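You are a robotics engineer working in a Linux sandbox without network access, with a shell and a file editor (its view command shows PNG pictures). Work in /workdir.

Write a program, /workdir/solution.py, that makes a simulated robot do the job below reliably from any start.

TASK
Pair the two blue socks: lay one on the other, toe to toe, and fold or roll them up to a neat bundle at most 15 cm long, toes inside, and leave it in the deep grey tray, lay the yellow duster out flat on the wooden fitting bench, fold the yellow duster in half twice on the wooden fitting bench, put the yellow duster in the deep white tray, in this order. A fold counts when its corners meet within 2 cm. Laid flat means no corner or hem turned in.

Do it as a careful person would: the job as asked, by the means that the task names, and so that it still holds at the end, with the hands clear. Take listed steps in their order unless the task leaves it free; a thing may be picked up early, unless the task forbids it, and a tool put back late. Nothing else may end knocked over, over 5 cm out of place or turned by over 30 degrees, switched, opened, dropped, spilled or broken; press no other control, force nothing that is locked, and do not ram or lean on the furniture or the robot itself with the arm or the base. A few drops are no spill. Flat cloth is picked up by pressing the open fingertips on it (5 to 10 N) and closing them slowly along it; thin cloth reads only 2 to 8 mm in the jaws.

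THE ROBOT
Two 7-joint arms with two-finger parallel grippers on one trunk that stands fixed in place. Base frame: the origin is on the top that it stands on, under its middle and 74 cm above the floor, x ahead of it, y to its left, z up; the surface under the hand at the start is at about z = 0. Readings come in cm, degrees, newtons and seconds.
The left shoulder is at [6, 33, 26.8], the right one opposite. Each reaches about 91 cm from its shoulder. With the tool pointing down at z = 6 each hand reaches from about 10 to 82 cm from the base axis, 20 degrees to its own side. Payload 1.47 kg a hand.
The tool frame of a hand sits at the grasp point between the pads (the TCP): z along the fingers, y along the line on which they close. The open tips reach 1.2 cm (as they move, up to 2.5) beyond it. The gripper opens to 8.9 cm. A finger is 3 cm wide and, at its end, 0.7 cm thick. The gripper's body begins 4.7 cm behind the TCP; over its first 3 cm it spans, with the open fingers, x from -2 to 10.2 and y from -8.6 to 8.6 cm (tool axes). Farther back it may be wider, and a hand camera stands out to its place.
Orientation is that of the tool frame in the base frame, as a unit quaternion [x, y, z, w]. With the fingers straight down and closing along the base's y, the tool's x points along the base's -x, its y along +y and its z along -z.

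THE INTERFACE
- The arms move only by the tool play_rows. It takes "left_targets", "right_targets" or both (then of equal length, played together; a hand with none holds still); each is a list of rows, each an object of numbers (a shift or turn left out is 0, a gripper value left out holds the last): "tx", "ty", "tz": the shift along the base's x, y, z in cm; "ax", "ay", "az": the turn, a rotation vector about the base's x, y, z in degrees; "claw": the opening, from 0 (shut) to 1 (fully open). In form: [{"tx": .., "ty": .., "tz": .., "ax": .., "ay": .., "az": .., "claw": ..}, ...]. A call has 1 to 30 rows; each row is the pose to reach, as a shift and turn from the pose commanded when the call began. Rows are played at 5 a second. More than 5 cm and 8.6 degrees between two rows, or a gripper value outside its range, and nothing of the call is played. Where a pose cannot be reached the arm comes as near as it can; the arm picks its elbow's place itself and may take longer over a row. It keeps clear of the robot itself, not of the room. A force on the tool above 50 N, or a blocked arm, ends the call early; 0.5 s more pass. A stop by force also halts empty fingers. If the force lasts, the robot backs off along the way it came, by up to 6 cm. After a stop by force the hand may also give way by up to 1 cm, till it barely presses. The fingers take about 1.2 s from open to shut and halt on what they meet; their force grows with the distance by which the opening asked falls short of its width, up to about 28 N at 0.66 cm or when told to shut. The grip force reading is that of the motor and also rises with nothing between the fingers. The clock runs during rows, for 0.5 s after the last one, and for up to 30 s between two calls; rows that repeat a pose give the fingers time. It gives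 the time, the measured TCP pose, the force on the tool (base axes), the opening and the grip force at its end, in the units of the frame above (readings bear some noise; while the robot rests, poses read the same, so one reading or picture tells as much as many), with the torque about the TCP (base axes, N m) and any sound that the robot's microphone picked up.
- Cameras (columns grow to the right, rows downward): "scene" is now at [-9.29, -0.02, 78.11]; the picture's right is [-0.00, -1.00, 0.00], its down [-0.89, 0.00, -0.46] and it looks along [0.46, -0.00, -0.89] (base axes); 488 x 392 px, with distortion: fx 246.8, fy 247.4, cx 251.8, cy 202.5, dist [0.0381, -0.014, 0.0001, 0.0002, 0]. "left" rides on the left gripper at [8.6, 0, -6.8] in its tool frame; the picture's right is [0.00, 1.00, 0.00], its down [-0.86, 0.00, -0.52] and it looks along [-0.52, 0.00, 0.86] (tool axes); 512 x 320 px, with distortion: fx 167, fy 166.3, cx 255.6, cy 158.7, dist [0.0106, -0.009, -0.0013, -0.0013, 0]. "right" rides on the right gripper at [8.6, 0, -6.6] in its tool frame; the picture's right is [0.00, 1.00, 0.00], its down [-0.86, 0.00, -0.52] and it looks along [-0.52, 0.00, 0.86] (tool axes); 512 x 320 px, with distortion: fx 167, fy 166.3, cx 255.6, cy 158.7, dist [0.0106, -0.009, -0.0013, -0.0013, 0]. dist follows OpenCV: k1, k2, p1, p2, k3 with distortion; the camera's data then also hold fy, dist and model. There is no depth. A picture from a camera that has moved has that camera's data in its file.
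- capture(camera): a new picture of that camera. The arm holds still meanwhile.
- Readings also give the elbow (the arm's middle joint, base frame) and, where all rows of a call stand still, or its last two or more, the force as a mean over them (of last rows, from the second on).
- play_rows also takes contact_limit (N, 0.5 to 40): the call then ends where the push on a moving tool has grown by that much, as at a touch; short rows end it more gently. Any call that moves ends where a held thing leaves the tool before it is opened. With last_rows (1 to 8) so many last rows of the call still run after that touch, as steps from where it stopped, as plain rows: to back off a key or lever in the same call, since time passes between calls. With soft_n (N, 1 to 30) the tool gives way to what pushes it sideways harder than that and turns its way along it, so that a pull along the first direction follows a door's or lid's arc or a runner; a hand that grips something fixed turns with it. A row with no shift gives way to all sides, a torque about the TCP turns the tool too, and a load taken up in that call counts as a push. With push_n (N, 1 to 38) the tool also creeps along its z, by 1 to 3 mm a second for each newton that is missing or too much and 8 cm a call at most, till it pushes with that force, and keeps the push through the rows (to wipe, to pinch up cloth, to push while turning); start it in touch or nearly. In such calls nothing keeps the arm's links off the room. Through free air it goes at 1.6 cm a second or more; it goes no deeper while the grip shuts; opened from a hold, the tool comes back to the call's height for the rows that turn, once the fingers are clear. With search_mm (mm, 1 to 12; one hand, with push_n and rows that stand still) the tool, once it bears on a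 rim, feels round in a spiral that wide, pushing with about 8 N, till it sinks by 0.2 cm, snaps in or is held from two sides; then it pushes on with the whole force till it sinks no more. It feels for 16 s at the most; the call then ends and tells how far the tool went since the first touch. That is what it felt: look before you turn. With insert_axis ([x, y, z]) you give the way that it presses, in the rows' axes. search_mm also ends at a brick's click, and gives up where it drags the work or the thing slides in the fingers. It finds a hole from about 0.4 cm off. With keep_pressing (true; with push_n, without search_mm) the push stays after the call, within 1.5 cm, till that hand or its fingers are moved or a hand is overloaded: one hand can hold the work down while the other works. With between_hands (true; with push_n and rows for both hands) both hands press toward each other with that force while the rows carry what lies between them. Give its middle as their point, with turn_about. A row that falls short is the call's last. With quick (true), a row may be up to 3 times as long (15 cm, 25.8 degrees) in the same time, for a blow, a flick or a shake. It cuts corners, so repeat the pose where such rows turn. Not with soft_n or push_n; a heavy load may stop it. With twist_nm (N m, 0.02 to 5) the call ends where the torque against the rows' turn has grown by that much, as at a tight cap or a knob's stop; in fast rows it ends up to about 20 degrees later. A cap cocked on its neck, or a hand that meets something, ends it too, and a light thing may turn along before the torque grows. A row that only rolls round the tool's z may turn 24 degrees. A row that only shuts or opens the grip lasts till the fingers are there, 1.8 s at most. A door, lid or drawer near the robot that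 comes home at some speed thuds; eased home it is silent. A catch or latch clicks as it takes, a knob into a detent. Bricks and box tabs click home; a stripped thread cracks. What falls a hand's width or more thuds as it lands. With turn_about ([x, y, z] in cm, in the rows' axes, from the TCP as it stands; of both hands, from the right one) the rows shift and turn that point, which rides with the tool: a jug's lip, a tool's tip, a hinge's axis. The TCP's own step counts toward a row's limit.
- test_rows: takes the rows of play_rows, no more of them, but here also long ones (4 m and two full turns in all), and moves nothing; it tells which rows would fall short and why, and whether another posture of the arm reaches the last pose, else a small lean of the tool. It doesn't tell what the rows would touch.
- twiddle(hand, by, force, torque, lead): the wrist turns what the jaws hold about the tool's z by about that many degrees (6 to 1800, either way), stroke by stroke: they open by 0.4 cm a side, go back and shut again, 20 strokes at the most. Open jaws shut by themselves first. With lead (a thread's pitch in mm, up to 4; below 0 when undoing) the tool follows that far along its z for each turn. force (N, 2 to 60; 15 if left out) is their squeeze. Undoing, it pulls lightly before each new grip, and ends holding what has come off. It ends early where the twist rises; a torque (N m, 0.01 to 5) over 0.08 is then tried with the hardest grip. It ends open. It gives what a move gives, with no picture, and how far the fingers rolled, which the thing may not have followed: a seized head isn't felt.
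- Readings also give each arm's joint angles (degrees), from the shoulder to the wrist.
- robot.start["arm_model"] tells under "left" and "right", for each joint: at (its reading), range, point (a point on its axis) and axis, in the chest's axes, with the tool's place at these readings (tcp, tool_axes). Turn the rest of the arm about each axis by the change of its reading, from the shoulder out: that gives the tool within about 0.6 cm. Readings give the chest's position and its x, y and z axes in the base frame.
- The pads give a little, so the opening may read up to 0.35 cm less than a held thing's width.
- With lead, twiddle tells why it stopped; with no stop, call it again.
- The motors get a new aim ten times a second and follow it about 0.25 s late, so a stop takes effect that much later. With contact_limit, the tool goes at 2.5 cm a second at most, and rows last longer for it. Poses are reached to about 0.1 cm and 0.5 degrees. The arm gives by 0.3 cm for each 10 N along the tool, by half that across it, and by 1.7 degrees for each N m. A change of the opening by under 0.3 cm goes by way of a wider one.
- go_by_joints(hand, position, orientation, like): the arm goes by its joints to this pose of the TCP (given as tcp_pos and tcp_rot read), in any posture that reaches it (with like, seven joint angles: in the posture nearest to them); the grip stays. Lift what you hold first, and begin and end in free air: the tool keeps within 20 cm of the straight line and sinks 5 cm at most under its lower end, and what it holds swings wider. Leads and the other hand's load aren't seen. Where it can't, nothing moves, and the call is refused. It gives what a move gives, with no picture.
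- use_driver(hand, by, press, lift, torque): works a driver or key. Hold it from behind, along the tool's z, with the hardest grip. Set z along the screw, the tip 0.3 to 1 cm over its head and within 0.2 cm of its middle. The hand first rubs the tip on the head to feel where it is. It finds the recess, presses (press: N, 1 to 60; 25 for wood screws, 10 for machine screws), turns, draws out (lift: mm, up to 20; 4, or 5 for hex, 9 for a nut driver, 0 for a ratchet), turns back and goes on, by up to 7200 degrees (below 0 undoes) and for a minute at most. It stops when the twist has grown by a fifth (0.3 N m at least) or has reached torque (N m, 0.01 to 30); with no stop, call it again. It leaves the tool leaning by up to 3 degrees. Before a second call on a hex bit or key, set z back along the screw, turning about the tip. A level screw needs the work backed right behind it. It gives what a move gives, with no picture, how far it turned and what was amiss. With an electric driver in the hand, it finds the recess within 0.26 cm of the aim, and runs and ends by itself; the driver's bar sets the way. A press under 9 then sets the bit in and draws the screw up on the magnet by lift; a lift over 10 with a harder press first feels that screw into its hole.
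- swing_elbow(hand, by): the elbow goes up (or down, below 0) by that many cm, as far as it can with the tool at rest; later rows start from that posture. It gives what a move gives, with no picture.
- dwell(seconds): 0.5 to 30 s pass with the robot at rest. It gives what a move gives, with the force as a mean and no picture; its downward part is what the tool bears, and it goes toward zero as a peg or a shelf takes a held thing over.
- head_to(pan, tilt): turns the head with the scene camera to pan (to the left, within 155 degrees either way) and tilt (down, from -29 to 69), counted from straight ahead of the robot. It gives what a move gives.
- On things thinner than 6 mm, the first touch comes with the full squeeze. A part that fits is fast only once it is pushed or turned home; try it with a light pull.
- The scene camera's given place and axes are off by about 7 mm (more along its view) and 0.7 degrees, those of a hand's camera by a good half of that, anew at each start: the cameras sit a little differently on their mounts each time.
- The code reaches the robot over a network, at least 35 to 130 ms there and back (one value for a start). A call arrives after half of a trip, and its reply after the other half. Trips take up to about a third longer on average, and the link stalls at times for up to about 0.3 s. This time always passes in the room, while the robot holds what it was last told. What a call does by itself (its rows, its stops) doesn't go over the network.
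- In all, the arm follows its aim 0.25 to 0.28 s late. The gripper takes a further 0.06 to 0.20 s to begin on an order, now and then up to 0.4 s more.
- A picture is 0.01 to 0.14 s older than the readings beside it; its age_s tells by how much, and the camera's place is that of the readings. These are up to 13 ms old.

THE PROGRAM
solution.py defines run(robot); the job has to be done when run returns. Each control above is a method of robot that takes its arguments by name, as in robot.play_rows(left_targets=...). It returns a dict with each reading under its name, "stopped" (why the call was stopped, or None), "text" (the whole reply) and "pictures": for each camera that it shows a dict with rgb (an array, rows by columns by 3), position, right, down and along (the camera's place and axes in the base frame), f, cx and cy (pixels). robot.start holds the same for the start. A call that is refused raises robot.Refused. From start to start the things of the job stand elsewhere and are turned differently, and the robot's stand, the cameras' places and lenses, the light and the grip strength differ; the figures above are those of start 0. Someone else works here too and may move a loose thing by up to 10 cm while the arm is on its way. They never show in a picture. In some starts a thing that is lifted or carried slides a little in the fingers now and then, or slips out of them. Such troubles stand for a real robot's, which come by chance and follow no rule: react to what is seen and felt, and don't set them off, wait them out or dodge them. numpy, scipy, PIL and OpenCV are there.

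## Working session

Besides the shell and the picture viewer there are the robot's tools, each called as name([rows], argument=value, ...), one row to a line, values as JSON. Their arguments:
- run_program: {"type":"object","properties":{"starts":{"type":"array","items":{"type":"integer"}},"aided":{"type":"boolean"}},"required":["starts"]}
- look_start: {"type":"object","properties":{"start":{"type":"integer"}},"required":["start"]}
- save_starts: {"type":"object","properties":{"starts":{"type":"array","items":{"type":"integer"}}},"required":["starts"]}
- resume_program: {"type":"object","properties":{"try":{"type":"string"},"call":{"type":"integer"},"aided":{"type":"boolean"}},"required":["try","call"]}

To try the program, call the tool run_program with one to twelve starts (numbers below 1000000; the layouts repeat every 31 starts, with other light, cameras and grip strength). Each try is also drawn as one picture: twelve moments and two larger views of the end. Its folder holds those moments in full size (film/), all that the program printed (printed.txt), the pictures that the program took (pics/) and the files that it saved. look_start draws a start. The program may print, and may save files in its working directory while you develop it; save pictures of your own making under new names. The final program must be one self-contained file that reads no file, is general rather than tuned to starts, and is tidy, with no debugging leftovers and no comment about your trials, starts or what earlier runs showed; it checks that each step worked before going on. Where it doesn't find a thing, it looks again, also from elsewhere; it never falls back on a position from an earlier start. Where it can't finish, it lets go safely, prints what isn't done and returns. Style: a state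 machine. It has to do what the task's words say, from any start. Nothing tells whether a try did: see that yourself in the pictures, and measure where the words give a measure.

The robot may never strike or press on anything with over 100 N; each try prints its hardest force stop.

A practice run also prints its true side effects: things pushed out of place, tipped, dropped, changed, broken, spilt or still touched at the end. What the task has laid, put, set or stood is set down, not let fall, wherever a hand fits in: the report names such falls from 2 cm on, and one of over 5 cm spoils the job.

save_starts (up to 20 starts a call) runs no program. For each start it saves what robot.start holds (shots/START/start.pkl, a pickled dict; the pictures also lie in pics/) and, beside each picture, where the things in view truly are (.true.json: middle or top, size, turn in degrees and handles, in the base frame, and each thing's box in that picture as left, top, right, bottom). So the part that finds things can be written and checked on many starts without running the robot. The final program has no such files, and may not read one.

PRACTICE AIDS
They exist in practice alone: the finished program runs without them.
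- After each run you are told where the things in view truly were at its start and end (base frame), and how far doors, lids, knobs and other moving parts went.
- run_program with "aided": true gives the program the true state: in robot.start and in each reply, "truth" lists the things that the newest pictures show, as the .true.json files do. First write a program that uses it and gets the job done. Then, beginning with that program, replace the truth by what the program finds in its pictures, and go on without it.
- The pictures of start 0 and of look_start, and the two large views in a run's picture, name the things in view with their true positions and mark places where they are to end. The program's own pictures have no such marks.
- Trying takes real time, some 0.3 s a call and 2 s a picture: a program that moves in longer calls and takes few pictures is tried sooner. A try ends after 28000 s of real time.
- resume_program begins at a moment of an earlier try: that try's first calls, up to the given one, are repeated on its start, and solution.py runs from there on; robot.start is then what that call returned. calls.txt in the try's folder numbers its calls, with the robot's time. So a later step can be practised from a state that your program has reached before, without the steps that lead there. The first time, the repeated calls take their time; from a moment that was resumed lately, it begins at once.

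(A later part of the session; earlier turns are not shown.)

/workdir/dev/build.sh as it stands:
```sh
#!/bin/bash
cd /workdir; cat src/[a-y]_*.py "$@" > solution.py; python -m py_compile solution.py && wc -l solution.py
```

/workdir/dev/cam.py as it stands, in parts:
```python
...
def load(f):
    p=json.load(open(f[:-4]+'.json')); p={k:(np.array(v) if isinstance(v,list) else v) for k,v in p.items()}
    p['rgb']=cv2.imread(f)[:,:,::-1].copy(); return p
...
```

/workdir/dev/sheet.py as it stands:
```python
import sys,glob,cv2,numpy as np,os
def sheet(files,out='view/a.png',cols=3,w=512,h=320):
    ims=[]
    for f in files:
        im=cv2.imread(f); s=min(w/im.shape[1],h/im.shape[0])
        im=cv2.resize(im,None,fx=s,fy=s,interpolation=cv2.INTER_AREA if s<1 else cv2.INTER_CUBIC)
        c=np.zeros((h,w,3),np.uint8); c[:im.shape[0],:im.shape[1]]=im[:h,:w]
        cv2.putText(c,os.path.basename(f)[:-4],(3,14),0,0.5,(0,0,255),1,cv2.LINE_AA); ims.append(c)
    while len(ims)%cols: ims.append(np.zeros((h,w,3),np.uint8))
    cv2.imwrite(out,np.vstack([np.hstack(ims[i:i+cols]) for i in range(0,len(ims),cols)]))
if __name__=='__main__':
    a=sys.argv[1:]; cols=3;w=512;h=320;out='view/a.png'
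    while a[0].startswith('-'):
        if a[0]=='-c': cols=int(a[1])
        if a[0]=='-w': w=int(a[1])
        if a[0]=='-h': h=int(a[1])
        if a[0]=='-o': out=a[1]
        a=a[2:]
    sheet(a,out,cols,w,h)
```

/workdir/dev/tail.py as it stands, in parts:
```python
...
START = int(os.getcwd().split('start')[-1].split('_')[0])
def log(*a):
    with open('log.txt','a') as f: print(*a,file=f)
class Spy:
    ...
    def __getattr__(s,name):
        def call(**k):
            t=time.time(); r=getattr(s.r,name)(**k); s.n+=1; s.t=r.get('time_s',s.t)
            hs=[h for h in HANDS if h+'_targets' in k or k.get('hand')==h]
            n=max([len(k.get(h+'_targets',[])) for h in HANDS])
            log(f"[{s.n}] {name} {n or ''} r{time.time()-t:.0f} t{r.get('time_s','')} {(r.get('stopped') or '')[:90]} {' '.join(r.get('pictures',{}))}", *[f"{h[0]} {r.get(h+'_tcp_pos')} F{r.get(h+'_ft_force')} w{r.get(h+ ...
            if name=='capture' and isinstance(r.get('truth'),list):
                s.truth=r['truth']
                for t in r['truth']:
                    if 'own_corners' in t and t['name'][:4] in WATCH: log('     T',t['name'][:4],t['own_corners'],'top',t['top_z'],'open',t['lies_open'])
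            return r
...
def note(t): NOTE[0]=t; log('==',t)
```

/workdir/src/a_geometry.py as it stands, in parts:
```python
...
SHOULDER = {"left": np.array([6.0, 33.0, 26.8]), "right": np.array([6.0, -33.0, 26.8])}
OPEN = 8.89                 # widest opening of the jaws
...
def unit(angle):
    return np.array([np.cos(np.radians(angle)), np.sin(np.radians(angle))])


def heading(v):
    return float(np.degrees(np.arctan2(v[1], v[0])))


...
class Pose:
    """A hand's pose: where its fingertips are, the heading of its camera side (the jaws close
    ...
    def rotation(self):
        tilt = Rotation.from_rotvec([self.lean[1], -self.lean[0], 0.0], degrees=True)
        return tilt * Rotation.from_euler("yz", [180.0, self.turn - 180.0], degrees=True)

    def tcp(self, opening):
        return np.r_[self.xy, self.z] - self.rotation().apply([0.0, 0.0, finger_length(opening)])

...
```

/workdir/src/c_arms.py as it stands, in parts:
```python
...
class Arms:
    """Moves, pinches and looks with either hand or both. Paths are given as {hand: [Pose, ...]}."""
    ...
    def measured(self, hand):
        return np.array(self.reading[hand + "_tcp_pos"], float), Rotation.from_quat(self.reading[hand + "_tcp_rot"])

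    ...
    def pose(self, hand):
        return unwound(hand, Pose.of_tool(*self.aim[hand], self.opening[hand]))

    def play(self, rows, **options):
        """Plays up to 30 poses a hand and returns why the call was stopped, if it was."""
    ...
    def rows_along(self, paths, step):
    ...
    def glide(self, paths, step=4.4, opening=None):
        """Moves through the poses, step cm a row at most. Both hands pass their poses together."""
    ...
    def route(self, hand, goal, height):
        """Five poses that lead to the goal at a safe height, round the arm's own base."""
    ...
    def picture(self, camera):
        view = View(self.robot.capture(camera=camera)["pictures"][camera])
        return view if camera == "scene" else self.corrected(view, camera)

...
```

View /workdir/view/a.png

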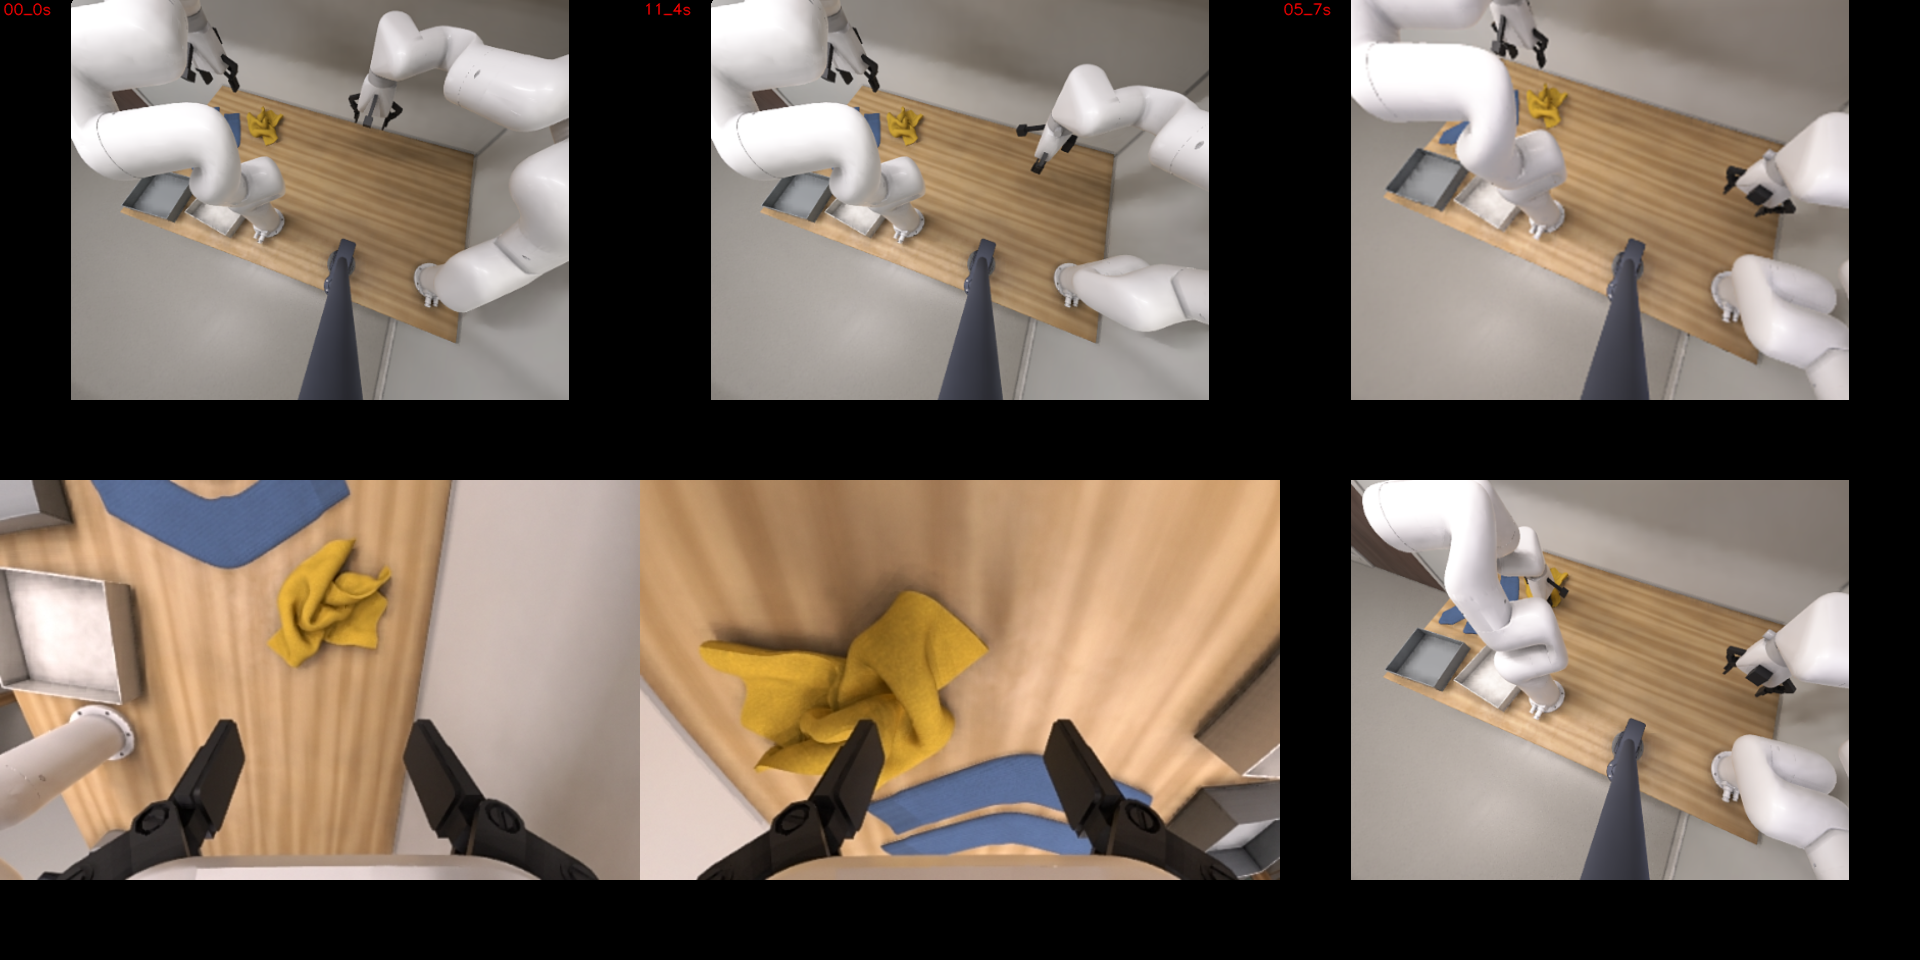

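```bash
cd /workdir; cat >> dev/tail.py <<'E'
def run(robot):
    import traceback
    r=Spy(robot); log('start',START,time.ctime())
    try: main(r)
    except Exception as e: log(traceback.format_exc()); print('EXC',repr(e)[:100])
    log('end',time.ctime())
def V(*a): return np.array(a,float)
E
python - <<'E'
s=open('/workdir/dev/tail.py').read()
s=s.replace('''g{r.get(h+'_gripper_force')}" for h in hs])''','''g{r.get(h+'_gripper_force')} E{np.round(r.get(h+'_elbow',0)).astype(int).tolist()} J{np.round(r.get(h+'_joint angles',0)).astype(int).tolist()}".replace(', ',',') for h in hs])''')
open('/workdir/dev/tail.py','w').write(s)
E
cat > dev/e8.py <<'E'
def main(r):
    A=Arms(r); h='right'; log(r.start['right_joint angles'],r.start['right_elbow'])
    A.glide({'left':[Pose(V(30,60),25,170)]})
    def mv(**k): A.glide({h:[replace(A.pose(h),**k)]})
    note('still'); A.play({h:[A.pose(h)]*10})
    note('shift')
    for xy in [(42,-4),(38,-10),(42,-4),(46,2)]: mv(xy=V(*xy),z=22)
    note('roll')
    for t in [160,140,110,80,40,0,-40,-80,-110,-40,40]: mv(turn=t)
    note('still'); A.play({h:[A.pose(h)]*10})
    note('shift')
    for xy in [(38,-10),(28,-18),(25,-10),(55,-15),(55,10),(40,0)]: mv(xy=V(*xy),z=10)
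    note('swing')
    for by in (5,5,-5):
        try: x=r.swing_elbow(hand=h,by=by); A.reading=x; log(x['text'][:200])
        except r.Refused as e: log('refused',e)
    note('joints')
    for like in ([80,30,-40,70,20,40,0],[44,20,0,70,0,50,0]):
        try:
            p=replace(A.pose(h),turn=A.pose(h).turn+10); x=r.go_by_joints(hand=h,position=p.tcp(OPEN).tolist(),orientation=p.rotation().as_quat().tolist(),like=like); A.reading=x; A.aim[h]=A.measured(h); log(x['text'][:200])
        except r.Refused as e: log('refused',e)
        A.play({h:[A.pose(h)]*10})
        for xy in [(50,-5),(30,-10),(40,0)]: mv(xy=V(*xy),z=10)
        for t in [-40,40]: mv(turn=t)
E
dev/build.sh dev/tail.py dev/e8.py
```

```text
577 solution.py
```

run_program(starts=[19], aided=true)

```text
start 19: the program ran to its end; ended at 79 s after 41 calls; force stops 0; side effects: none; picture: runs/011_start19/film.png
truly, at the start (base frame, cm): blue sock middle [40.0, 58.7, 0.3], its own corners (two of the hem, then the upper outer ends) [[21.9, 63.0, 0.6], [39.3, 50.2, 0.2], [59.4, 60.1, 0.3], [55.6, 66.7, 0.6]], the middle of its top edge [37.2, 59.8, 0.2], 100% lying open; blue sock middle [40.0, 47.0, 0.3], its own corners (two of the hem, then the upper outer ends) [[21.9, 51.3, 0.6], [39.3, 38.5, 0.2], [59.4, 48.4, 0.3], [55.6, 55.0, 0.6]], the middle of its top edge [37.2, 48.1, 0.2], 100% lying open; yellow duster middle [56.2, 32.5, 1.9], its own corners [[65.4, 38.7, 1.5], [64.6, 28.0, 0.3], [45.4, 26.5, 0.5], [60.3, 42.5, 1.5]], 30% lying open; wooden fitting bench top [34.5, -0.5, 0.0], turned -90.0 degrees; deep white tray top [30.3, 21.4, 0.4], turned -123.0 degrees; deep white tray middle [30.3, 21.4, 2.3], turned -123.0 degrees; deep grey tray middle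 [6.7, 53.6, 2.3], turned -86.0 degrees
truly, at the end (base frame, cm): blue sock middle [40.0, 58.7, 0.3], its own corners (two of the hem, then the upper outer ends) [[21.9, 63.0, 0.6], [39.3, 50.2, 0.2], [59.4, 60.1, 0.3], [55.6, 66.7, 0.6]], the middle of its top edge [37.2, 59.8, 0.2], 100% lying open; blue sock middle [40.0, 47.0, 0.3], its own corners (two of the hem, then the upper outer ends) [[21.9, 51.3, 0.6], [39.3, 38.5, 0.2], [59.4, 48.4, 0.3], [55.6, 55.0, 0.6]], the middle of its top edge [37.2, 48.1, 0.2], 100% lying open; yellow duster middle [56.2, 32.5, 1.9], its own corners [[65.4, 38.7, 1.5], [64.6, 28.0, 0.3], [45.4, 26.5, 0.5], [60.3, 42.5, 1.5]], 30% lying open; wooden fitting bench top [34.5, -0.5, 0.0], turned -90.0 degrees; deep white tray top [30.3, 21.4, 0.4], turned -123.0 degrees; deep white tray middle [30.3, 21.4, 2.3], turned -123.0 degrees; deep grey tray middle [6.7, 53.6, 2.3], turned -86.0 degrees
```

```bash
cd /workdir; sed -E 's/ F\[[^]]*\] w[0-9.]+ g[0-9.]+//' runs/011_start19/log.txt | cut -c1-200
```

```text
start 19 Tue Dec 22 06:31:30 2026
[42.6, 5.6, 7.7, 95.6, -0.8, 78.8, -129.6] [11.6, -27.1, 55.51]
[1] play_rows 3 r3 t2.0   l [30.03,59.91,26.14] E[1,29,56] J[-46,-22,-2,133,-1,69,122]
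== still
[2] play_rows 10 r2 t4.6   r [38.74,5.81,31.73] E[11,-27,55] J[43,6,8,96,-1,79,-130]
== shift
[3] play_rows 4 r2 t6.0   r [42.11,-3.99,23.05] E[10,-30,56] J[36,-1,3,118,0,63,-141]
[4] play_rows 2 r2 t7.0   r [37.94,-9.85,23.02] E[4,-34,56] J[35,-14,1,132,0,63,-144]
[5] play_rows 2 r1 t8.2   r [42.25,-3.69,23.09] E[10,-30,57] J[36,-1,3,117,0,64,-141]
[6] play_rows 2 r1 t9.2   r [45.86,2.32,23.5] E[14,-26,54] J[37,12,5,101,-1,67,-138]
== roll
[7] play_rows 3 r1 t10.5   r [45.96,2.06,23.34] E[14,-26,55] J[38,12,4,102,-1,67,-118]
[8] play_rows 3 r1 t11.7   r [45.97,2.04,23.25] E[14,-26,54] J[39,12,2,102,0,66,-98]
[9] play_rows 4 r2 t13.1   r [46.03,1.96,23.23] E[14,-26,55] J[41,12,0,102,0,66,-69]
[10] play_rows 4 r1 t14.6   r [46.02,2.07,23.21] E[14,-26,54] J[43,12,-2,102,0,67,-39]
[11] play_rows 6 r2 t16.4   r [45.93,1.97,23.16] E[14,-26,54] J[45,12,-4,102,1,66,1]
[12] play_rows 6 r2 t18.2   r [46.02,2.11,23.18] E[14,-25,54] J[52,12,-12,102,3,67,39]
[13] play_rows 6 r3 t20.1   r [45.96,1.96,23.15] E[14,-25,55] J[54,12,-14,102,3,66,79]
[14] play_rows 6 r2 t21.9   r [46.03,2.0,23.17] E[13,-25,54] J[56,12,-17,102,4,66,119]
[15] play_rows 4 r1 t23.4   r [46.03,2.04,23.29] E[13,-24,54] J[58,12,-19,102,4,66,148]
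[16] play_rows 9 r3 t25.9   r [46.0,1.96,23.21] E[13,-25,54] J[52,12,-11,102,3,66,79]
[17] play_rows 11 r3 t28.7   r [45.92,2.15,23.21] E[14,-25,54] J[48,12,-7,102,2,66,0]
== still
[18] play_rows 10 r3 t31.3   r [45.92,2.15,23.22] E[14,-25,54] J[48,12,-7,102,2,66,0]
== shift
[19] play_rows 5 r2 t33.0   r [38.11,-10.01,11.23] E[9,-31,56] J[45,-4,-9,142,-1,41,-4]
[20] play_rows 3 r1 t34.2   r [28.06,-17.97,11.17] E[-2,-41,54] J[43,-32,-9,166,-7,45,0]
[21] play_rows 2 r3 t36.0   r [25.12,-10.09,11.15] E[2,-38,56] J[51,-23,0,160,0,43,10]
[22] play_rows 7 r2 t38.0   r [55.33,-15.29,11.23] E[19,-27,53] J[33,19,-14,114,6,48,-24]
[23] play_rows 6 r2 t40.0   r [55.17,9.69,11.5] E[23,-17,45] J[47,42,-8,75,6,63,-2]
[24] play_rows 5 r3 t42.4   r [40.11,0.03,11.47] E[13,-25,55] J[55,10,-11,125,2,45,2]
== swing
[25] swing_elbow  r1 t43.3   r [40.12,0.05,11.46] E[13,-25,55] J[55,10,-11,125,2,45,2]
time_s: 43.3
left_tcp_pos: [30.05, 59.87, 26.14]
left_tcp_rot: [0.088, 0.996, -0.001, 0.0]
left_ft_force: [-0.9, -0.4, -0.6]
left_wrist_torque: [-0.03, 0.0, 0.0]
left_gripper_width: 8.88
left_gripper_
[26] swing_elbow  r1 t44.3   r [40.12,0.05,11.47] E[13,-25,55] J[55,10,-11,125,2,45,2]
time_s: 44.3
left_tcp_pos: [30.05, 59.87, 26.14]
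left_tcp_rot: [0.088, 0.996, -0.001, 0.0]
left_ft_force: [0.5, -0.3, -0.2]
left_wrist_torque: [0.02, 0.02, -0.02]
left_gripper_width: 8.88
left_gripper
[27] swing_elbow  r2 t46.2   r [40.12,0.09,11.49] E[3,-14,49] J[116,37,-78,122,44,58,-27]
time_s: 46.2
left_tcp_pos: [30.05, 59.88, 26.14]
left_tcp_rot: [0.088, 0.996, -0.001, 0.0]
left_ft_force: [0.7, 0.0, 0.0]
left_wrist_torque: [0.0, 0.01, 0.02]
left_gripper_width: 8.88
left_gripper_for
== joints
[28] go_by_joints  r3 t48.8   r [40.05,0.05,11.23] E[13,-26,55] J[42,10,2,125,-1,45,-6]
time_s: 48.8
left_tcp_pos: [30.06, 59.87, 26.14]
left_tcp_rot: [0.088, 0.996, -0.001, 0.0]
left_ft_force: [-0.3, 0.7, -0.1]
left_wrist_torque: [0.01, 0.01, 0.01]
left_gripper_width: 8.88
left_gripper_
[29] play_rows 10 r3 t52.2   r [39.99,-0.0,11.25] E[13,-26,55] J[42,10,2,126,-1,45,-6]
[30] play_rows 3 r2 t53.5   r [49.87,-5.09,11.19] E[18,-25,53] J[34,18,-1,115,1,48,-18]
[31] play_rows 5 r2 t55.9   r [29.94,-9.95,11.37] E[3,-35,56] J[39,-16,5,154,2,42,-8]
[32] play_rows 4 r2 t58.1   r [40.19,-0.05,11.33] E[14,-26,55] J[38,10,6,125,-1,45,-5]
[33] play_rows 12 r3 t61.1   r [39.89,-0.06,11.1] E[13,-26,55] J[45,10,-1,126,0,44,84]
[34] play_rows 11 r3 t64.0   r [39.93,-0.04,11.2] E[14,-26,55] J[37,10,7,126,-2,45,6]
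[35] go_by_joints  r2 t65.0   r [39.98,-0.01,11.28] E[13,-26,55] J[42,10,2,126,0,45,-6]
time_s: 65.0
left_tcp_pos: [30.05, 59.87, 26.14]
left_tcp_rot: [0.088, 0.996, -0.001, 0.0]
left_ft_force: [0.4, -0.7, -0.7]
left_wrist_torque: [0.01, 0.02, -0.02]
left_gripper_width: 8.88
left_gripper
[36] play_rows 10 r2 t67.6   r [39.99,-0.02,11.27] E[13,-26,55] J[42,10,2,126,0,45,-6]
[37] play_rows 3 r1 t68.8   r [50.14,-5.13,11.29] E[18,-26,53] J[33,18,-1,114,1,48,-18]
[38] play_rows 5 r2 t71.2   r [30.01,-10.05,11.23] E[4,-34,56] J[39,-16,5,154,2,42,-8]
[39] play_rows 4 r3 t73.5   r [40.12,0.01,10.92] E[14,-26,55] J[38,10,6,125,-1,44,-5]
[40] play_rows 12 r3 t76.5   r [40.13,-0.07,11.2] E[13,-26,55] J[45,10,-1,125,1,45,84]
[41] play_rows 11 r4 t79.3   r [39.91,-0.07,11.19] E[14,-26,55] J[37,10,7,126,-2,45,5]
end Tue Dec 22 06:32:54 2026
```

```bash
cd /workdir; for s in 2 33 64 95 126 157 188 219 250 281 343; do python - $s <<'E'
import sys,re,json
s=sys.argv[1]; l=open(f'/workdir/runs/010_start{s}/log.txt').read().split('\n')[2]
print(s,re.search(r'row \d+',l).group(),re.search(r' r \[.*?\]',l).group(),json.load(open(f'/workdir/runs/010_start{s}/pics/000_right.json'))['position'])
E
done
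cat > dev/e8.py <<'E'
def main(r):
    A=Arms(r); h='right'; log(r.start['right_joint angles'],r.start['right_elbow'])
    for pan,tilt in((-90,45),(-60,20),(-120,30)):
        r.head_to(pan=pan,tilt=tilt); A.picture('scene')
    def mv(step=1.0,**k):
        try: A.glide({h:[replace(A.pose(h),**k)]},step); return True
        except Setback as e: return False
    for az,z in((65,15),(45,15),(25,15),(5,15),(45,30),(15,30)):
        note(f'az {az} z {z}')
        mv(4,xy=SHOULDER[h][:2]+unit(heading(A.pose(h).xy-SHOULDER[h][:2]))*54)
        mv(4,z=z)
        mv(4,xy=SHOULDER[h][:2]+unit(az)*54,turn=az+90,z=z)
        mv(xy=SHOULDER[h][:2]+unit(az)*24)
        if az==45 and z==15: r.head_to(pan=-90,tilt=45); A.picture('scene')
E
dev/build.sh dev/tail.py dev/e8.py
```

```text
2 row 17  r [36.08, -7.77, 23.5] [37.23, 6.05, 32.64]
33 row 12  r [34.72, -2.97, 27.55] [30.23, 4.68, 37.56]
64 row 6  r [38.35, 5.48, 33.26] [30.03, 5.95, 40.15]
95 row 16  r [36.06, -6.52, 24.45] [36.88, 8.33, 34.42]
126 row 16  r [35.89, -5.06, 24.9] [36.82, 8.51, 35.26]
157 row 17  r [35.73, -9.68, 24.26] [37.51, 3.36, 34.43]
188 row 13  r [34.95, -3.69, 28.33] [30.39, 3.16, 38.55]
219 row 16  r [36.12, -5.75, 24.39] [37.04, 7.35, 34.23]
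250 row 5  r [38.66, 4.1, 32.52] [30.39, 3.36, 39.59]
281 row 17  r [35.98, -6.1, 23.01] [37.08, 7.15, 32.29]
343 row 12  r [34.5, -3.38, 25.74] [30.25, 4.26, 34.98]
567 solution.py
```

run_program(starts=[2], aided=true)

```text
start 2: the program ran to its end; ended at 63 s after 32 calls; force stops 0; side effects: none; picture: runs/012_start2/film.png
truly, at the start (base frame, cm): deep grey tray top [1.9, 79.2, 0.4], turned -87.0 degrees; blue sock middle [34.9, 83.7, 0.3], its own corners (two of the hem, then the upper outer ends) [[16.9, 88.0, 0.6], [34.3, 75.2, 0.2], [54.4, 85.1, 0.3], [50.6, 91.7, 0.6]], the middle of its top edge [32.2, 84.8, 0.2], 100% lying open; blue sock middle [35.0, 72.0, 0.3], its own corners (two of the hem, then the upper outer ends) [[16.9, 76.3, 0.6], [34.3, 63.5, 0.2], [54.4, 73.4, 0.3], [50.6, 80.0, 0.6]], the middle of its top edge [32.2, 73.1, 0.2], 100% lying open; yellow duster middle [51.2, 57.5, 1.9], its own corners [[60.4, 63.7, 1.5], [59.6, 53.0, 0.3], [40.4, 51.5, 0.5], [55.3, 67.5, 1.5]], 30% lying open; wooden fitting bench top [29.5, 24.5, 0.0], turned -90.0 degrees; deep white tray middle [6.8, 52.7, 2.3], turned 172.0 degrees
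truly, at the end (base frame, cm): blue sock middle [34.9, 83.7, 0.3], its own corners (two of the hem, then the upper outer ends) [[16.9, 88.0, 0.6], [34.3, 75.2, 0.2], [54.4, 85.1, 0.3], [50.6, 91.7, 0.6]], the middle of its top edge [32.2, 84.8, 0.2], 100% lying open; blue sock middle [35.0, 72.0, 0.3], its own corners (two of the hem, then the upper outer ends) [[16.9, 76.3, 0.6], [34.3, 63.5, 0.2], [54.4, 73.4, 0.3], [50.6, 80.0, 0.6]], the middle of its top edge [32.2, 73.1, 0.2], 100% lying open; yellow duster middle [51.2, 57.5, 1.9], its own corners [[60.4, 63.7, 1.5], [59.6, 53.0, 0.3], [40.4, 51.5, 0.5], [55.3, 67.5, 1.5]], 30% lying open; wooden fitting bench top [29.5, 24.5, 0.0], turned -90.0 degrees; deep white tray middle [6.8, 52.7, 2.3], turned 172.0 degrees
```

```bash
cd /workdir; sed -E 's/ F\[[^]]*\] w[0-9.]+ g[0-9.]+//; s/stopped in row//; s/; the c[a-z ]*  r/ r/' runs/012_start2/log.txt | grep -v '  T ' | cut -c1-200; python dev/sheet.py -c 2 -w 732 -h 588 $(ls runs/012_start2/pics/*scene.png | tail -n +2)
```

```text
start 2 Tue Dec 22 06:34:01 2026
[40.3, 16.2, 4.8, 91.2, -1.4, 72.6, -134.7] [15.72, -24.04, 53.64]
[1] head_to  r3 t2.4  
[2] capture  r2 t  scene
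[3] head_to  r2 t4.0  
[4] capture  r1 t  scene
[5] head_to  r2 t5.9  
[6] capture  r1 t  scene
== az 65 z 15
[7] play_rows 1 r1 t7.0   r [44.57,4.74,25.89] E[14,-25,54] J[40,12,5,96,-1,71,-135]
[8] play_rows 3 r1 t8.3   r [44.5,4.78,16.2] E[16,-24,53] J[39,17,6,107,-2,57,-134]
[9] play_rows 5 r1 t9.9   r [28.86,15.9,16.26] E[13,-21,53] J[55,17,11,106,-4,57,-87]
[10] play_rows 30 r4 t14.2  17 (right hand): the arm was blocked (upper arm on something outside); the   r [22.2,1.62,15.78] E[5,-33,56] J[53,-11,12,141,3,51,-93]
== az 45 z 15
[11] play_rows 4 r2 t15.7   r [28.84,15.88,15.49] E[14,-21,53] J[53,18,13,106,-5,57,-87]
[12] play_rows 1 r1 t16.5   r [28.86,15.89,16.03] E[13,-21,53] J[53,18,13,106,-4,57,-87]
[13] play_rows 5 r1 t18.2   r [44.13,5.1,16.15] E[16,-24,53] J[40,17,5,106,-2,57,-89]
[14] play_rows 30 r4 t23.3  19 (right hand): the arm was blocked (upper arm on something outside); the   r [32.01,-5.8,15.89] E[5,-33,57] J[39,-12,7,142,2,51,-90]
[15] head_to  r2 t24.8  
[16] capture  r1 t  scene
== az 25 z 15
[17] play_rows 5 r2 t26.6   r [43.4,6.02,15.71] E[16,-24,53] J[39,18,8,106,-2,57,-87]
[18] play_rows 1 r1 t27.4   r [43.37,5.95,16.15] E[16,-24,53] J[39,18,8,106,-2,57,-87]
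[19] play_rows 5 r2 t29.0   r [54.84,-10.1,16.1] E[19,-27,53] J[26,17,-1,106,0,57,-91]
[20] play_rows 30 r5 t34.2  22 (right hand): the arm was blocked (upper arm on something outside); the   r [37.02,-18.58,15.93] E[2,-35,56] J[28,-19,-3,148,-1,52,-89]
== az 5 z 15
[21] play_rows 5 r3 t36.0   r [55.01,-10.26,15.86] E[19,-27,53] J[27,18,-2,105,1,58,-91]
[22] play_rows 1 r1 t36.9   r [55.02,-10.32,16.2] E[19,-27,53] J[27,18,-2,105,1,58,-91]
[23] play_rows 5 r2 t38.5   r [59.8,-28.31,16.25] E[20,-31,53] J[14,18,-10,105,4,58,-93]
[24] play_rows 30 r3 t41.3  12 (right hand): the arm was blocked (forearm on something outside) r [50.38,-28.62,16.0] E[12,-32,56] J[15,1,-10,127,0,53,-90]
== az 45 z 30
[25] play_rows 3 r2 t42.7   r [59.81,-27.89,16.01] E[20,-31,53] J[14,18,-9,105,3,58,-92]
[26] play_rows 4 r2 t44.2   r [59.73,-27.83,31.22] E[18,-31,54] J[13,13,-8,86,2,82,-92]
[27] play_rows 10 r3 t46.8   r [44.31,5.05,31.19] E[15,-25,54] J[34,14,12,86,-2,81,-88]
[28] play_rows 30 r5 t52.0  16 (right hand): the arm was blocked (upper arm on something outside); the   r [34.13,-4.04,31.12] E[4,-33,57] J[34,-14,10,117,3,78,-91]
== az 15 z 30
[29] play_rows 4 r2 t53.5   r [43.68,5.81,30.99] E[15,-25,54] J[36,14,12,86,-2,82,-87]
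[30] play_rows 1 r1 t54.3   r [43.66,5.78,31.09] E[15,-25,54] J[36,14,12,86,-2,81,-87]
[31] play_rows 8 r2 t56.5   r [58.12,-18.95,31.18] E[17,-30,54] J[17,13,-2,86,0,82,-90]
[32] play_rows 30 r6 t62.8  25 (right hand): the arm was blocked (upper arm on something outside); the   r [36.92,-24.83,31.06] E[-4,-35,55] J[12,-30,2,131,1,80,-91]
end Tue Dec 22 06:35:09 2026
```

View /workdir/view/a.png

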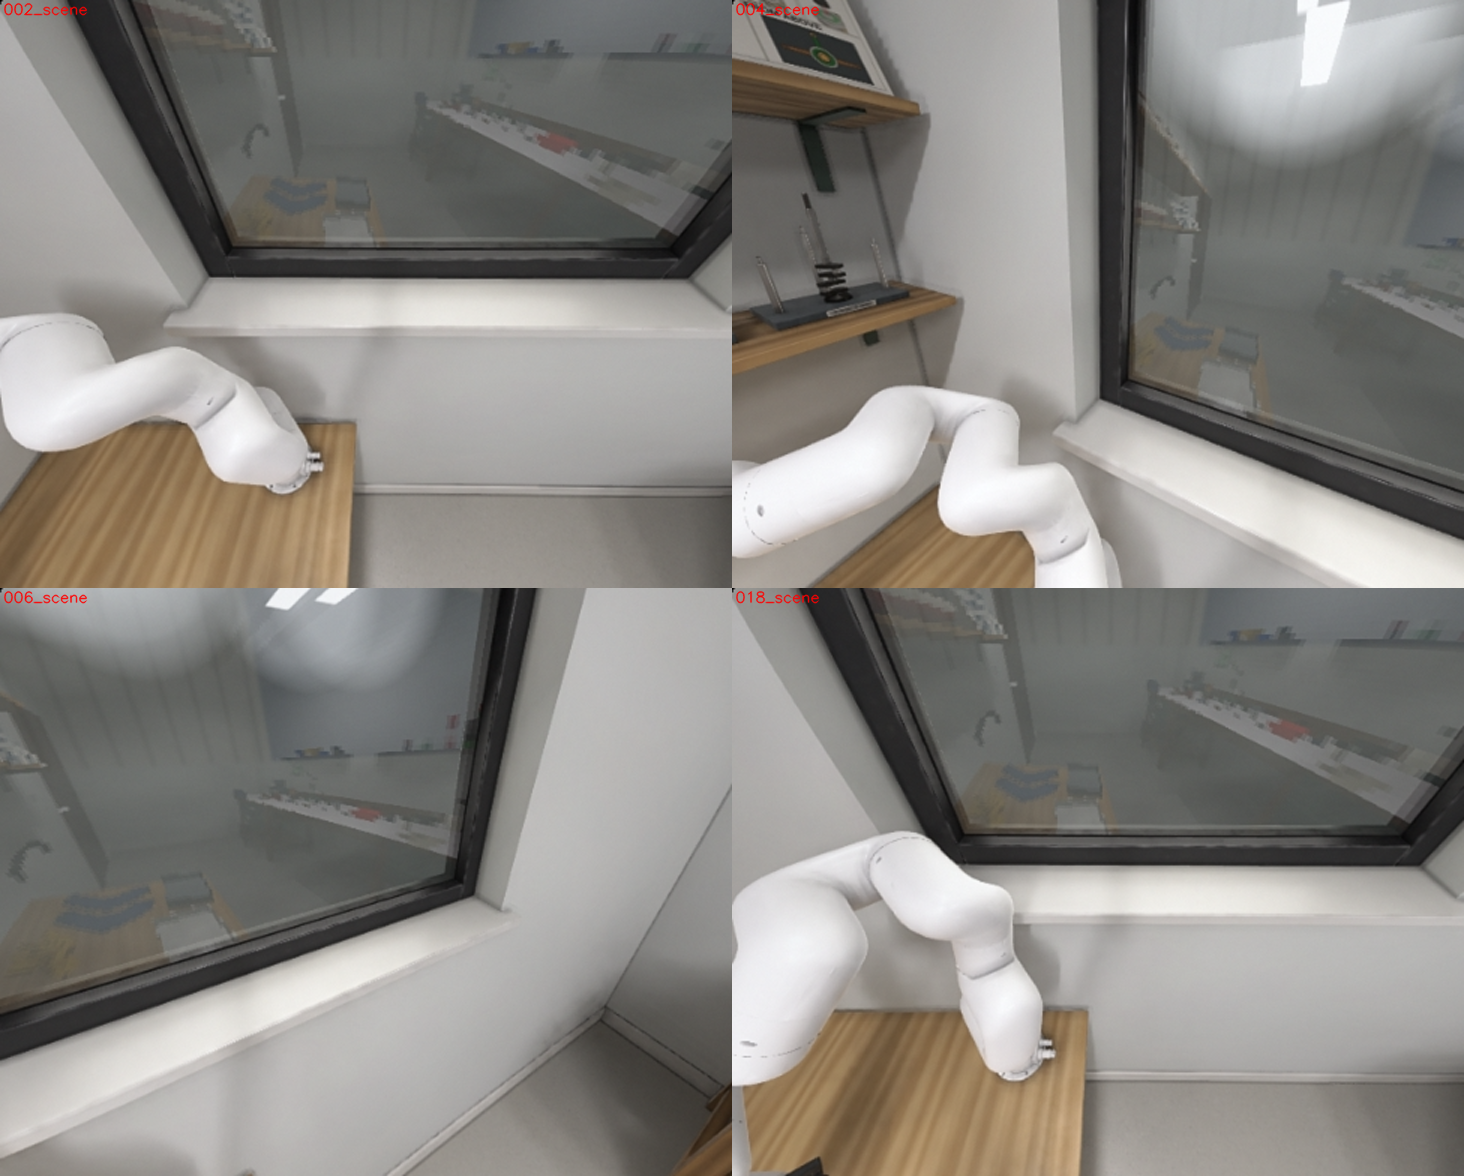

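```bash
cd /workdir; python - <<'E'
import pickle,json,numpy as np
for s in list(range(33))+[62]:
    st=pickle.load(open(f'/workdir/shots/{s}/start.pkl','rb'))
    b=[t for t in json.load(open(f'shots/{s}/pics/000_scene.true.json'))['things'] if 'bench' in t['name']][0]
    i=lambda v:np.round(v).astype(int).tolist()
    print(s,i(b['top'][:2]),'R',i(st['right_joint angles'])[:5],i(st['right_elbow']),'L',i(st['left_joint angles'])[:5],i(st['left_elbow']))
E
grep -h "^ *[0-9]" runs/010_start64/calls.txt | head -2; cat runs/010_start64/pics/000_right.json | head -c 600
```

```text
0 [34, 0] R [33, 11, 9, 89, -2] [14, -27, 54] L [-47, -28, 21, 129, 10] [1, 25, 55]
1 [34, 20] R [38, 14, 6, 92, -1] [15, -25, 54] L [-70, -24, 38, 123, 14] [6, 25, 55]
2 [30, 24] R [40, 16, 5, 91, -1] [16, -24, 54] L [-44, -22, 7, 119, 3] [2, 28, 56]
3 [17, -4] R [-16, 17, 48, 104, -14] [18, -32, 54] L [-64, -26, 35, 117, 15] [5, 24, 55]
4 [34, 0] R [45, 6, 5, 96, 0] [12, -27, 55] L [-35, -21, 6, 124, 2] [2, 29, 56]
5 [28, 7] R [146, -43, -64, 106, -38] [24, -40, 50] L [-38, -13, 12, 115, 3] [6, 31, 57]
6 [30, 24] R [43, 19, 5, 82, -2] [17, -23, 53] L [-40, -22, 8, 125, 3] [2, 29, 56]
7 [34, 0] R [44, 3, 4, 95, 0] [10, -28, 56] L [-43, -42, 20, 145, 14] [-4, 20, 52]
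8 [34, 0] R [46, 5, 4, 97, 0] [11, -27, 55] L [-77, -22, 51, 126, 18] [8, 25, 55]
9 [34, 0] R [43, 3, 5, 103, 0] [10, -28, 56] L [-32, -20, 11, 127, 4] [2, 29, 56]
10 [24, 4] R [25, 25, 17, 77, -7] [21, -25, 51] L [-73, -22, 44, 130, 16] [7, 25, 55]
11 [34, 0] R [41, 18, 6, 85, -2] [16, -23, 53] L [-63, -21, 34, 130, 12] [6, 26, 56]
12 [24, 4] R [-3, 27, 61, 89, -24] [22, -29, 52] L [-56, -25, 26, 123, 11] [3, 25, 55]
13 [30, 24] R [-102, -26, 87, 102, 27] [14, -21, 53] L [-33, -23, 7, 128, 3] [1, 29, 56]
14 [34, 20] R [32, 10, 10, 88, -2] [14, -27, 55] L [-44, -24, 18, 121, 7] [2, 27, 56]
15 [34, 0] R [36, 14, 7, 96, -2] [15, -26, 54] L [-74, -22, 46, 129, 17] [7, 24, 55]
16 [30, 24] R [46, 6, 4, 102, 0] [11, -27, 56] L [-44, -21, 12, 119, 4] [3, 28, 56]
17 [30, 24] R [36, 12, 6, 87, -1] [15, -26, 55] L [-45, -35, 12, 139, 7] [-2, 23, 54]
18 [34, 0] R [34, 12, 9, 95, -2] [15, -26, 55] L [-46, -14, 18, 117, 4] [6, 30, 56]
19 [34, 0] R [43, 6, 8, 96, -1] [12, -27, 56] L [-43, -21, 10, 127, 4] [2, 29, 56]
20 [34, 0] R [40, 17, 6, 93, -2] [16, -24, 53] L [-47, -23, 12, 125, 5] [2, 27, 56]
21 [17, -4] R [-3, 28, 37, 88, -18] [24, -30, 51] L [-57, -15, 38, 126, 10] [7, 28, 56]
22 [30, 24] R [27, 10, 14, 103, -3] [14, -27, 55] L [-53, -46, 30, 131, 21] [-3, 17, 51]
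23 [30, 24] R [43, 19, 4, 83, -1] [17, -23, 53] L [-44, -35, 23, 128, 13] [-2, 22, 54]
24 [24, 4] R [-11, 36, 81, 78, -35] [25, -31, 50] L [-46, -20, 30, 127, 10] [4, 27, 56]
25 [24, 4] R [-22, 25, 72, 102, -25] [21, -34, 53] L [-43, -21, 12, 124, 4] [3, 28, 56]
26 [34, 0] R [33, 11, 9, 94, -2] [15, -26, 54] L [-42, -19, 14, 129, 5] [4, 29, 56]
27 [28, 7] R [16, 23, 24, 88, -9] [20, -27, 52] L [-41, -26, 17, 123, 7] [1, 26, 55]
28 [24, 4] R [2, 22, 39, 90, -14] [21, -29, 52] L [-39, -27, 23, 132, 11] [1, 26, 55]
29 [30, 24] R [45, 4, 4, 97, 0] [11, -27, 56] L [-40, -21, 4, 118, 1] [2, 29, 56]
30 [30, 14] R [43, 6, 7, 96, -1] [12, -27, 55] L [-56, -22, 25, 123, 9] [4, 26, 56]
31 [34, 0] R [46, 5, 4, 98, 0] [11, -27, 56] L [-48, -32, 18, 129, 10] [-1, 23, 54]
32 [34, 20] R [45, 5, 5, 95, 0] [12, -27, 56] L [-44, -24, 7, 121, 3] [2, 28, 56]
62 [34, 0] R [42, 18, 5, 86, -2] [16, -23, 53] L [-54, -21, 14, 118, 5] [4, 28, 56]
1 1.6 s play_rows
{"position": [30.03, 5.95, 40.15], "right": [0.0008, 1.0, -0.0005], "down": [0.8564, -0.0005, 0.5164], "along": [0.5164, -0.0008, -0.8564], "f": 167.0, "cx": 255.6, "cy": 158.7, "fy": 166.3, "dist": [0.0106, -0.009, -0.0013, -0.0013, 0], "model": "radial", "age_s": 0.024}
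```

save_starts(starts=[64,250,312,33,44,75,106,47,78,53,60,91,36,67,98,55,56,58,34,45])

```text
shots/64: start.pkl, pics/000_scene.true.json, pics/000_right.true.json, pics/000_left.true.json
shots/250: start.pkl, pics/000_scene.true.json, pics/000_right.true.json, pics/000_left.true.json
shots/312: start.pkl, pics/000_scene.true.json, pics/000_right.true.json, pics/000_left.true.json
shots/33: start.pkl, pics/000_scene.true.json, pics/000_right.true.json, pics/000_left.true.json
shots/44: start.pkl, pics/000_scene.true.json, pics/000_right.true.json, pics/000_left.true.json
shots/75: start.pkl, pics/000_scene.true.json, pics/000_right.true.json, pics/000_left.true.json
shots/106: start.pkl, pics/000_scene.true.json, pics/000_right.true.json, pics/000_left.true.json
shots/47: start.pkl, pics/000_scene.true.json, pics/000_right.true.json, pics/000_left.true.json
shots/78: start.pkl, pics/000_scene.true.json, pics/000_right.true.json, pics/000_left.true.json
shots/53: start.pkl, pics/000_scene.true.json, pics/000_right.true.json, pics/000_left.true.json
shots/60: start.pkl, pics/000_scene.true.json, pics/000_right.true.json, pics/000_left.true.json
shots/91: start.pkl, pics/000_scene.true.json, pics/000_right.true.json, pics/000_left.true.json
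shots/36: start.pkl, pics/000_scene.true.json, pics/000_right.true.json, pics/000_left.true.json
shots/67: start.pkl, pics/000_scene.true.json, pics/000_right.true.json, pics/000_left.true.json
shots/98: start.pkl, pics/000_scene.true.json, pics/000_right.true.json, pics/000_left.true.json
shots/55: start.pkl, pics/000_scene.true.json, pics/000_right.true.json, pics/000_left.true.json
shots/56: start.pkl, pics/000_scene.true.json, pics/000_right.true.json, pics/000_left.true.json
shots/58: start.pkl, pics/000_scene.true.json, pics/000_right.true.json, pics/000_left.true.json
shots/34: start.pkl, pics/000_scene.true.json, pics/000_right.true.json, pics/000_left.true.json
shots/45: start.pkl, pics/000_scene.true.json, pics/000_right.true.json, pics/000_left.true.json
```

```bash
cd /workdir; python - <<'E'
import pickle,json,numpy as np
for s in [64, 250, 312, 33, 44, 75, 106, 47, 78, 53, 60, 91, 36, 67, 98, 55, 56, 58, 34, 45]:
    st=pickle.load(open(f'/workdir/shots/{s}/start.pkl','rb'))
    b=[t for t in json.load(open(f'shots/{s}/pics/000_scene.true.json'))['things'] if 'bench' in t['name']][0]
    i=lambda v:np.round(v).astype(int).tolist()
    print(s,s%31,i(b['top'][:2]),'R',i(st['right_tcp_pos']),i(st['right_joint angles']),i(st['right_elbow']),'L',i(st['left_joint angles'])[:5])
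m=st['arm_model']['left']; print(m['at'],m['axis'],m['point'],m['range'])
E
```

```text
64 2 [30, 24] R [39, 6, 33] [46, 6, 5, 92, 0, 82, -130] [12, -27, 55] L [-54, -20, 15, 123, 5]
250 2 [30, 24] R [39, 3, 33] [43, 2, 5, 98, 0, 80, -132] [10, -28, 56] L [-49, -24, 11, 122, 5]
312 2 [30, 24] R [50, 2, 24] [26, 19, 16, 91, -5, 71, -138] [18, -26, 53] L [-50, -15, 21, 120, 6]
33 2 [30, 24] R [39, 5, 31] [45, 4, 4, 99, 0, 77, -131] [11, -27, 55] L [-62, -22, 30, 120, 11]
44 13 [30, 24] R [55, -33, 22] [53, 7, -55, 114, 7, 62, 175] [14, -30, 56] L [-45, -23, 7, 120, 3]
75 13 [30, 24] R [43, -33, 26] [-57, -31, 47, 130, 23, 74, 159] [3, -21, 54] L [-61, -13, 36, 122, 8]
106 13 [30, 24] R [55, -33, 28] [-102, -26, 89, 105, 26, 77, 160] [14, -22, 53] L [-48, -17, 24, 124, 7]
47 16 [30, 24] R [46, 4, 27] [36, 13, 7, 93, -2, 74, -136] [15, -26, 54] L [-59, -15, 30, 122, 8]
78 16 [30, 24] R [46, 0, 33] [28, 9, 12, 90, -2, 81, -139] [14, -28, 55] L [-49, -21, 19, 125, 7]
53 22 [30, 24] R [39, 6, 32] [45, 5, 5, 96, 0, 78, -130] [11, -27, 56] L [-62, -22, 28, 117, 10]
60 29 [30, 24] R [46, 1, 28] [28, 10, 14, 96, -2, 74, -138] [14, -27, 54] L [-50, -21, 22, 124, 8]
91 29 [30, 24] R [46, 2, 24] [32, 12, 9, 101, -2, 67, -138] [15, -27, 55] L [-57, -25, 18, 121, 8]
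36 5 [28, 7] R [53, -4, 21] [4, 20, 33, 97, -12, 67, -140] [20, -29, 53] L [-43, -18, 28, 119, 9]
67 5 [28, 7] R [46, 1, 31] [-23, 37, 88, 90, -37, 89, -114] [24, -36, 50] L [-64, -16, 42, 127, 12]
98 5 [28, 7] R [46, 3, 31] [98, 26, -72, 88, 25, 84, -155] [9, -18, 52] L [-69, -26, 43, 115, 18]
55 24 [24, 4] R [39, 1, 34] [-30, 41, 105, 98, -40, 94, -104] [24, -38, 49] L [-58, -14, 33, 125, 8]
56 25 [24, 4] R [53, 3, 26] [26, 25, 15, 80, -7, 76, -138] [21, -24, 51] L [-27, -30, 14, 130, 7]
58 27 [28, 7] R [39, 6, 30] [-20, 35, 92, 96, -35, 86, -105] [24, -34, 51] L [-65, -18, 42, 122, 12]
34 3 [17, -4] R [53, -2, 28] [-12, 30, 62, 85, -27, 81, -130] [24, -32, 51] L [50, -34, -43, 132, -23]
45 14 [34, 20] R [39, 4, 31] [45, 4, 4, 99, 0, 78, -131] [11, -28, 56] L [-42, -16, 12, 119, 3]
[-41.79, -15.85, 11.56, 119.0, 3.23, 76.57, 148.61] [[0.0, 0.0, -1.0], [-0.6665, 0.7455, 0.0], [0.2036, 0.182, -0.962], [-0.5092, 0.8589, 0.0547], [-0.8301, -0.5069, 0.2323], [-0.5212, 0.8534, 0.0], [0.0, 0.0001, 1.0]] [[6.0, 33.0, 0.0], [6.0, 33.0, 0.0], [0.03, 27.67, 28.19], [4.42, 30.18, 29.59], [34.62, 48.11, 29.16], [34.62, 48.11, 29.16], [41.1, 52.07, 19.46]] [[-175.0, 175.0], [-116.0, 118.0], [-175.0, 175.0], [-3.0, 181.0], [-175.0, 175.0], [-95.0, 178.0], [-175.0, 175.0]]
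```

```bash
cd /workdir; cat > dev/e8.py <<'E'
def main(r):
    A=Arms(r); h='right'; log(r.start['right_joint angles'],r.start['right_elbow'])
    rows=A.rows_along({h:A.route(h,Pose(V(26,-22),20,-20),9)},4.4)[h]
    for p in rows[:10]: log(p)
    n=2 if START==64 else 12
    for i in range(0,12,n):
        if A.play({h:rows[i:i+n]}): log(A.reading['stopped']); break
E
dev/build.sh dev/tail.py dev/e8.py
```

```text
560 solution.py
```

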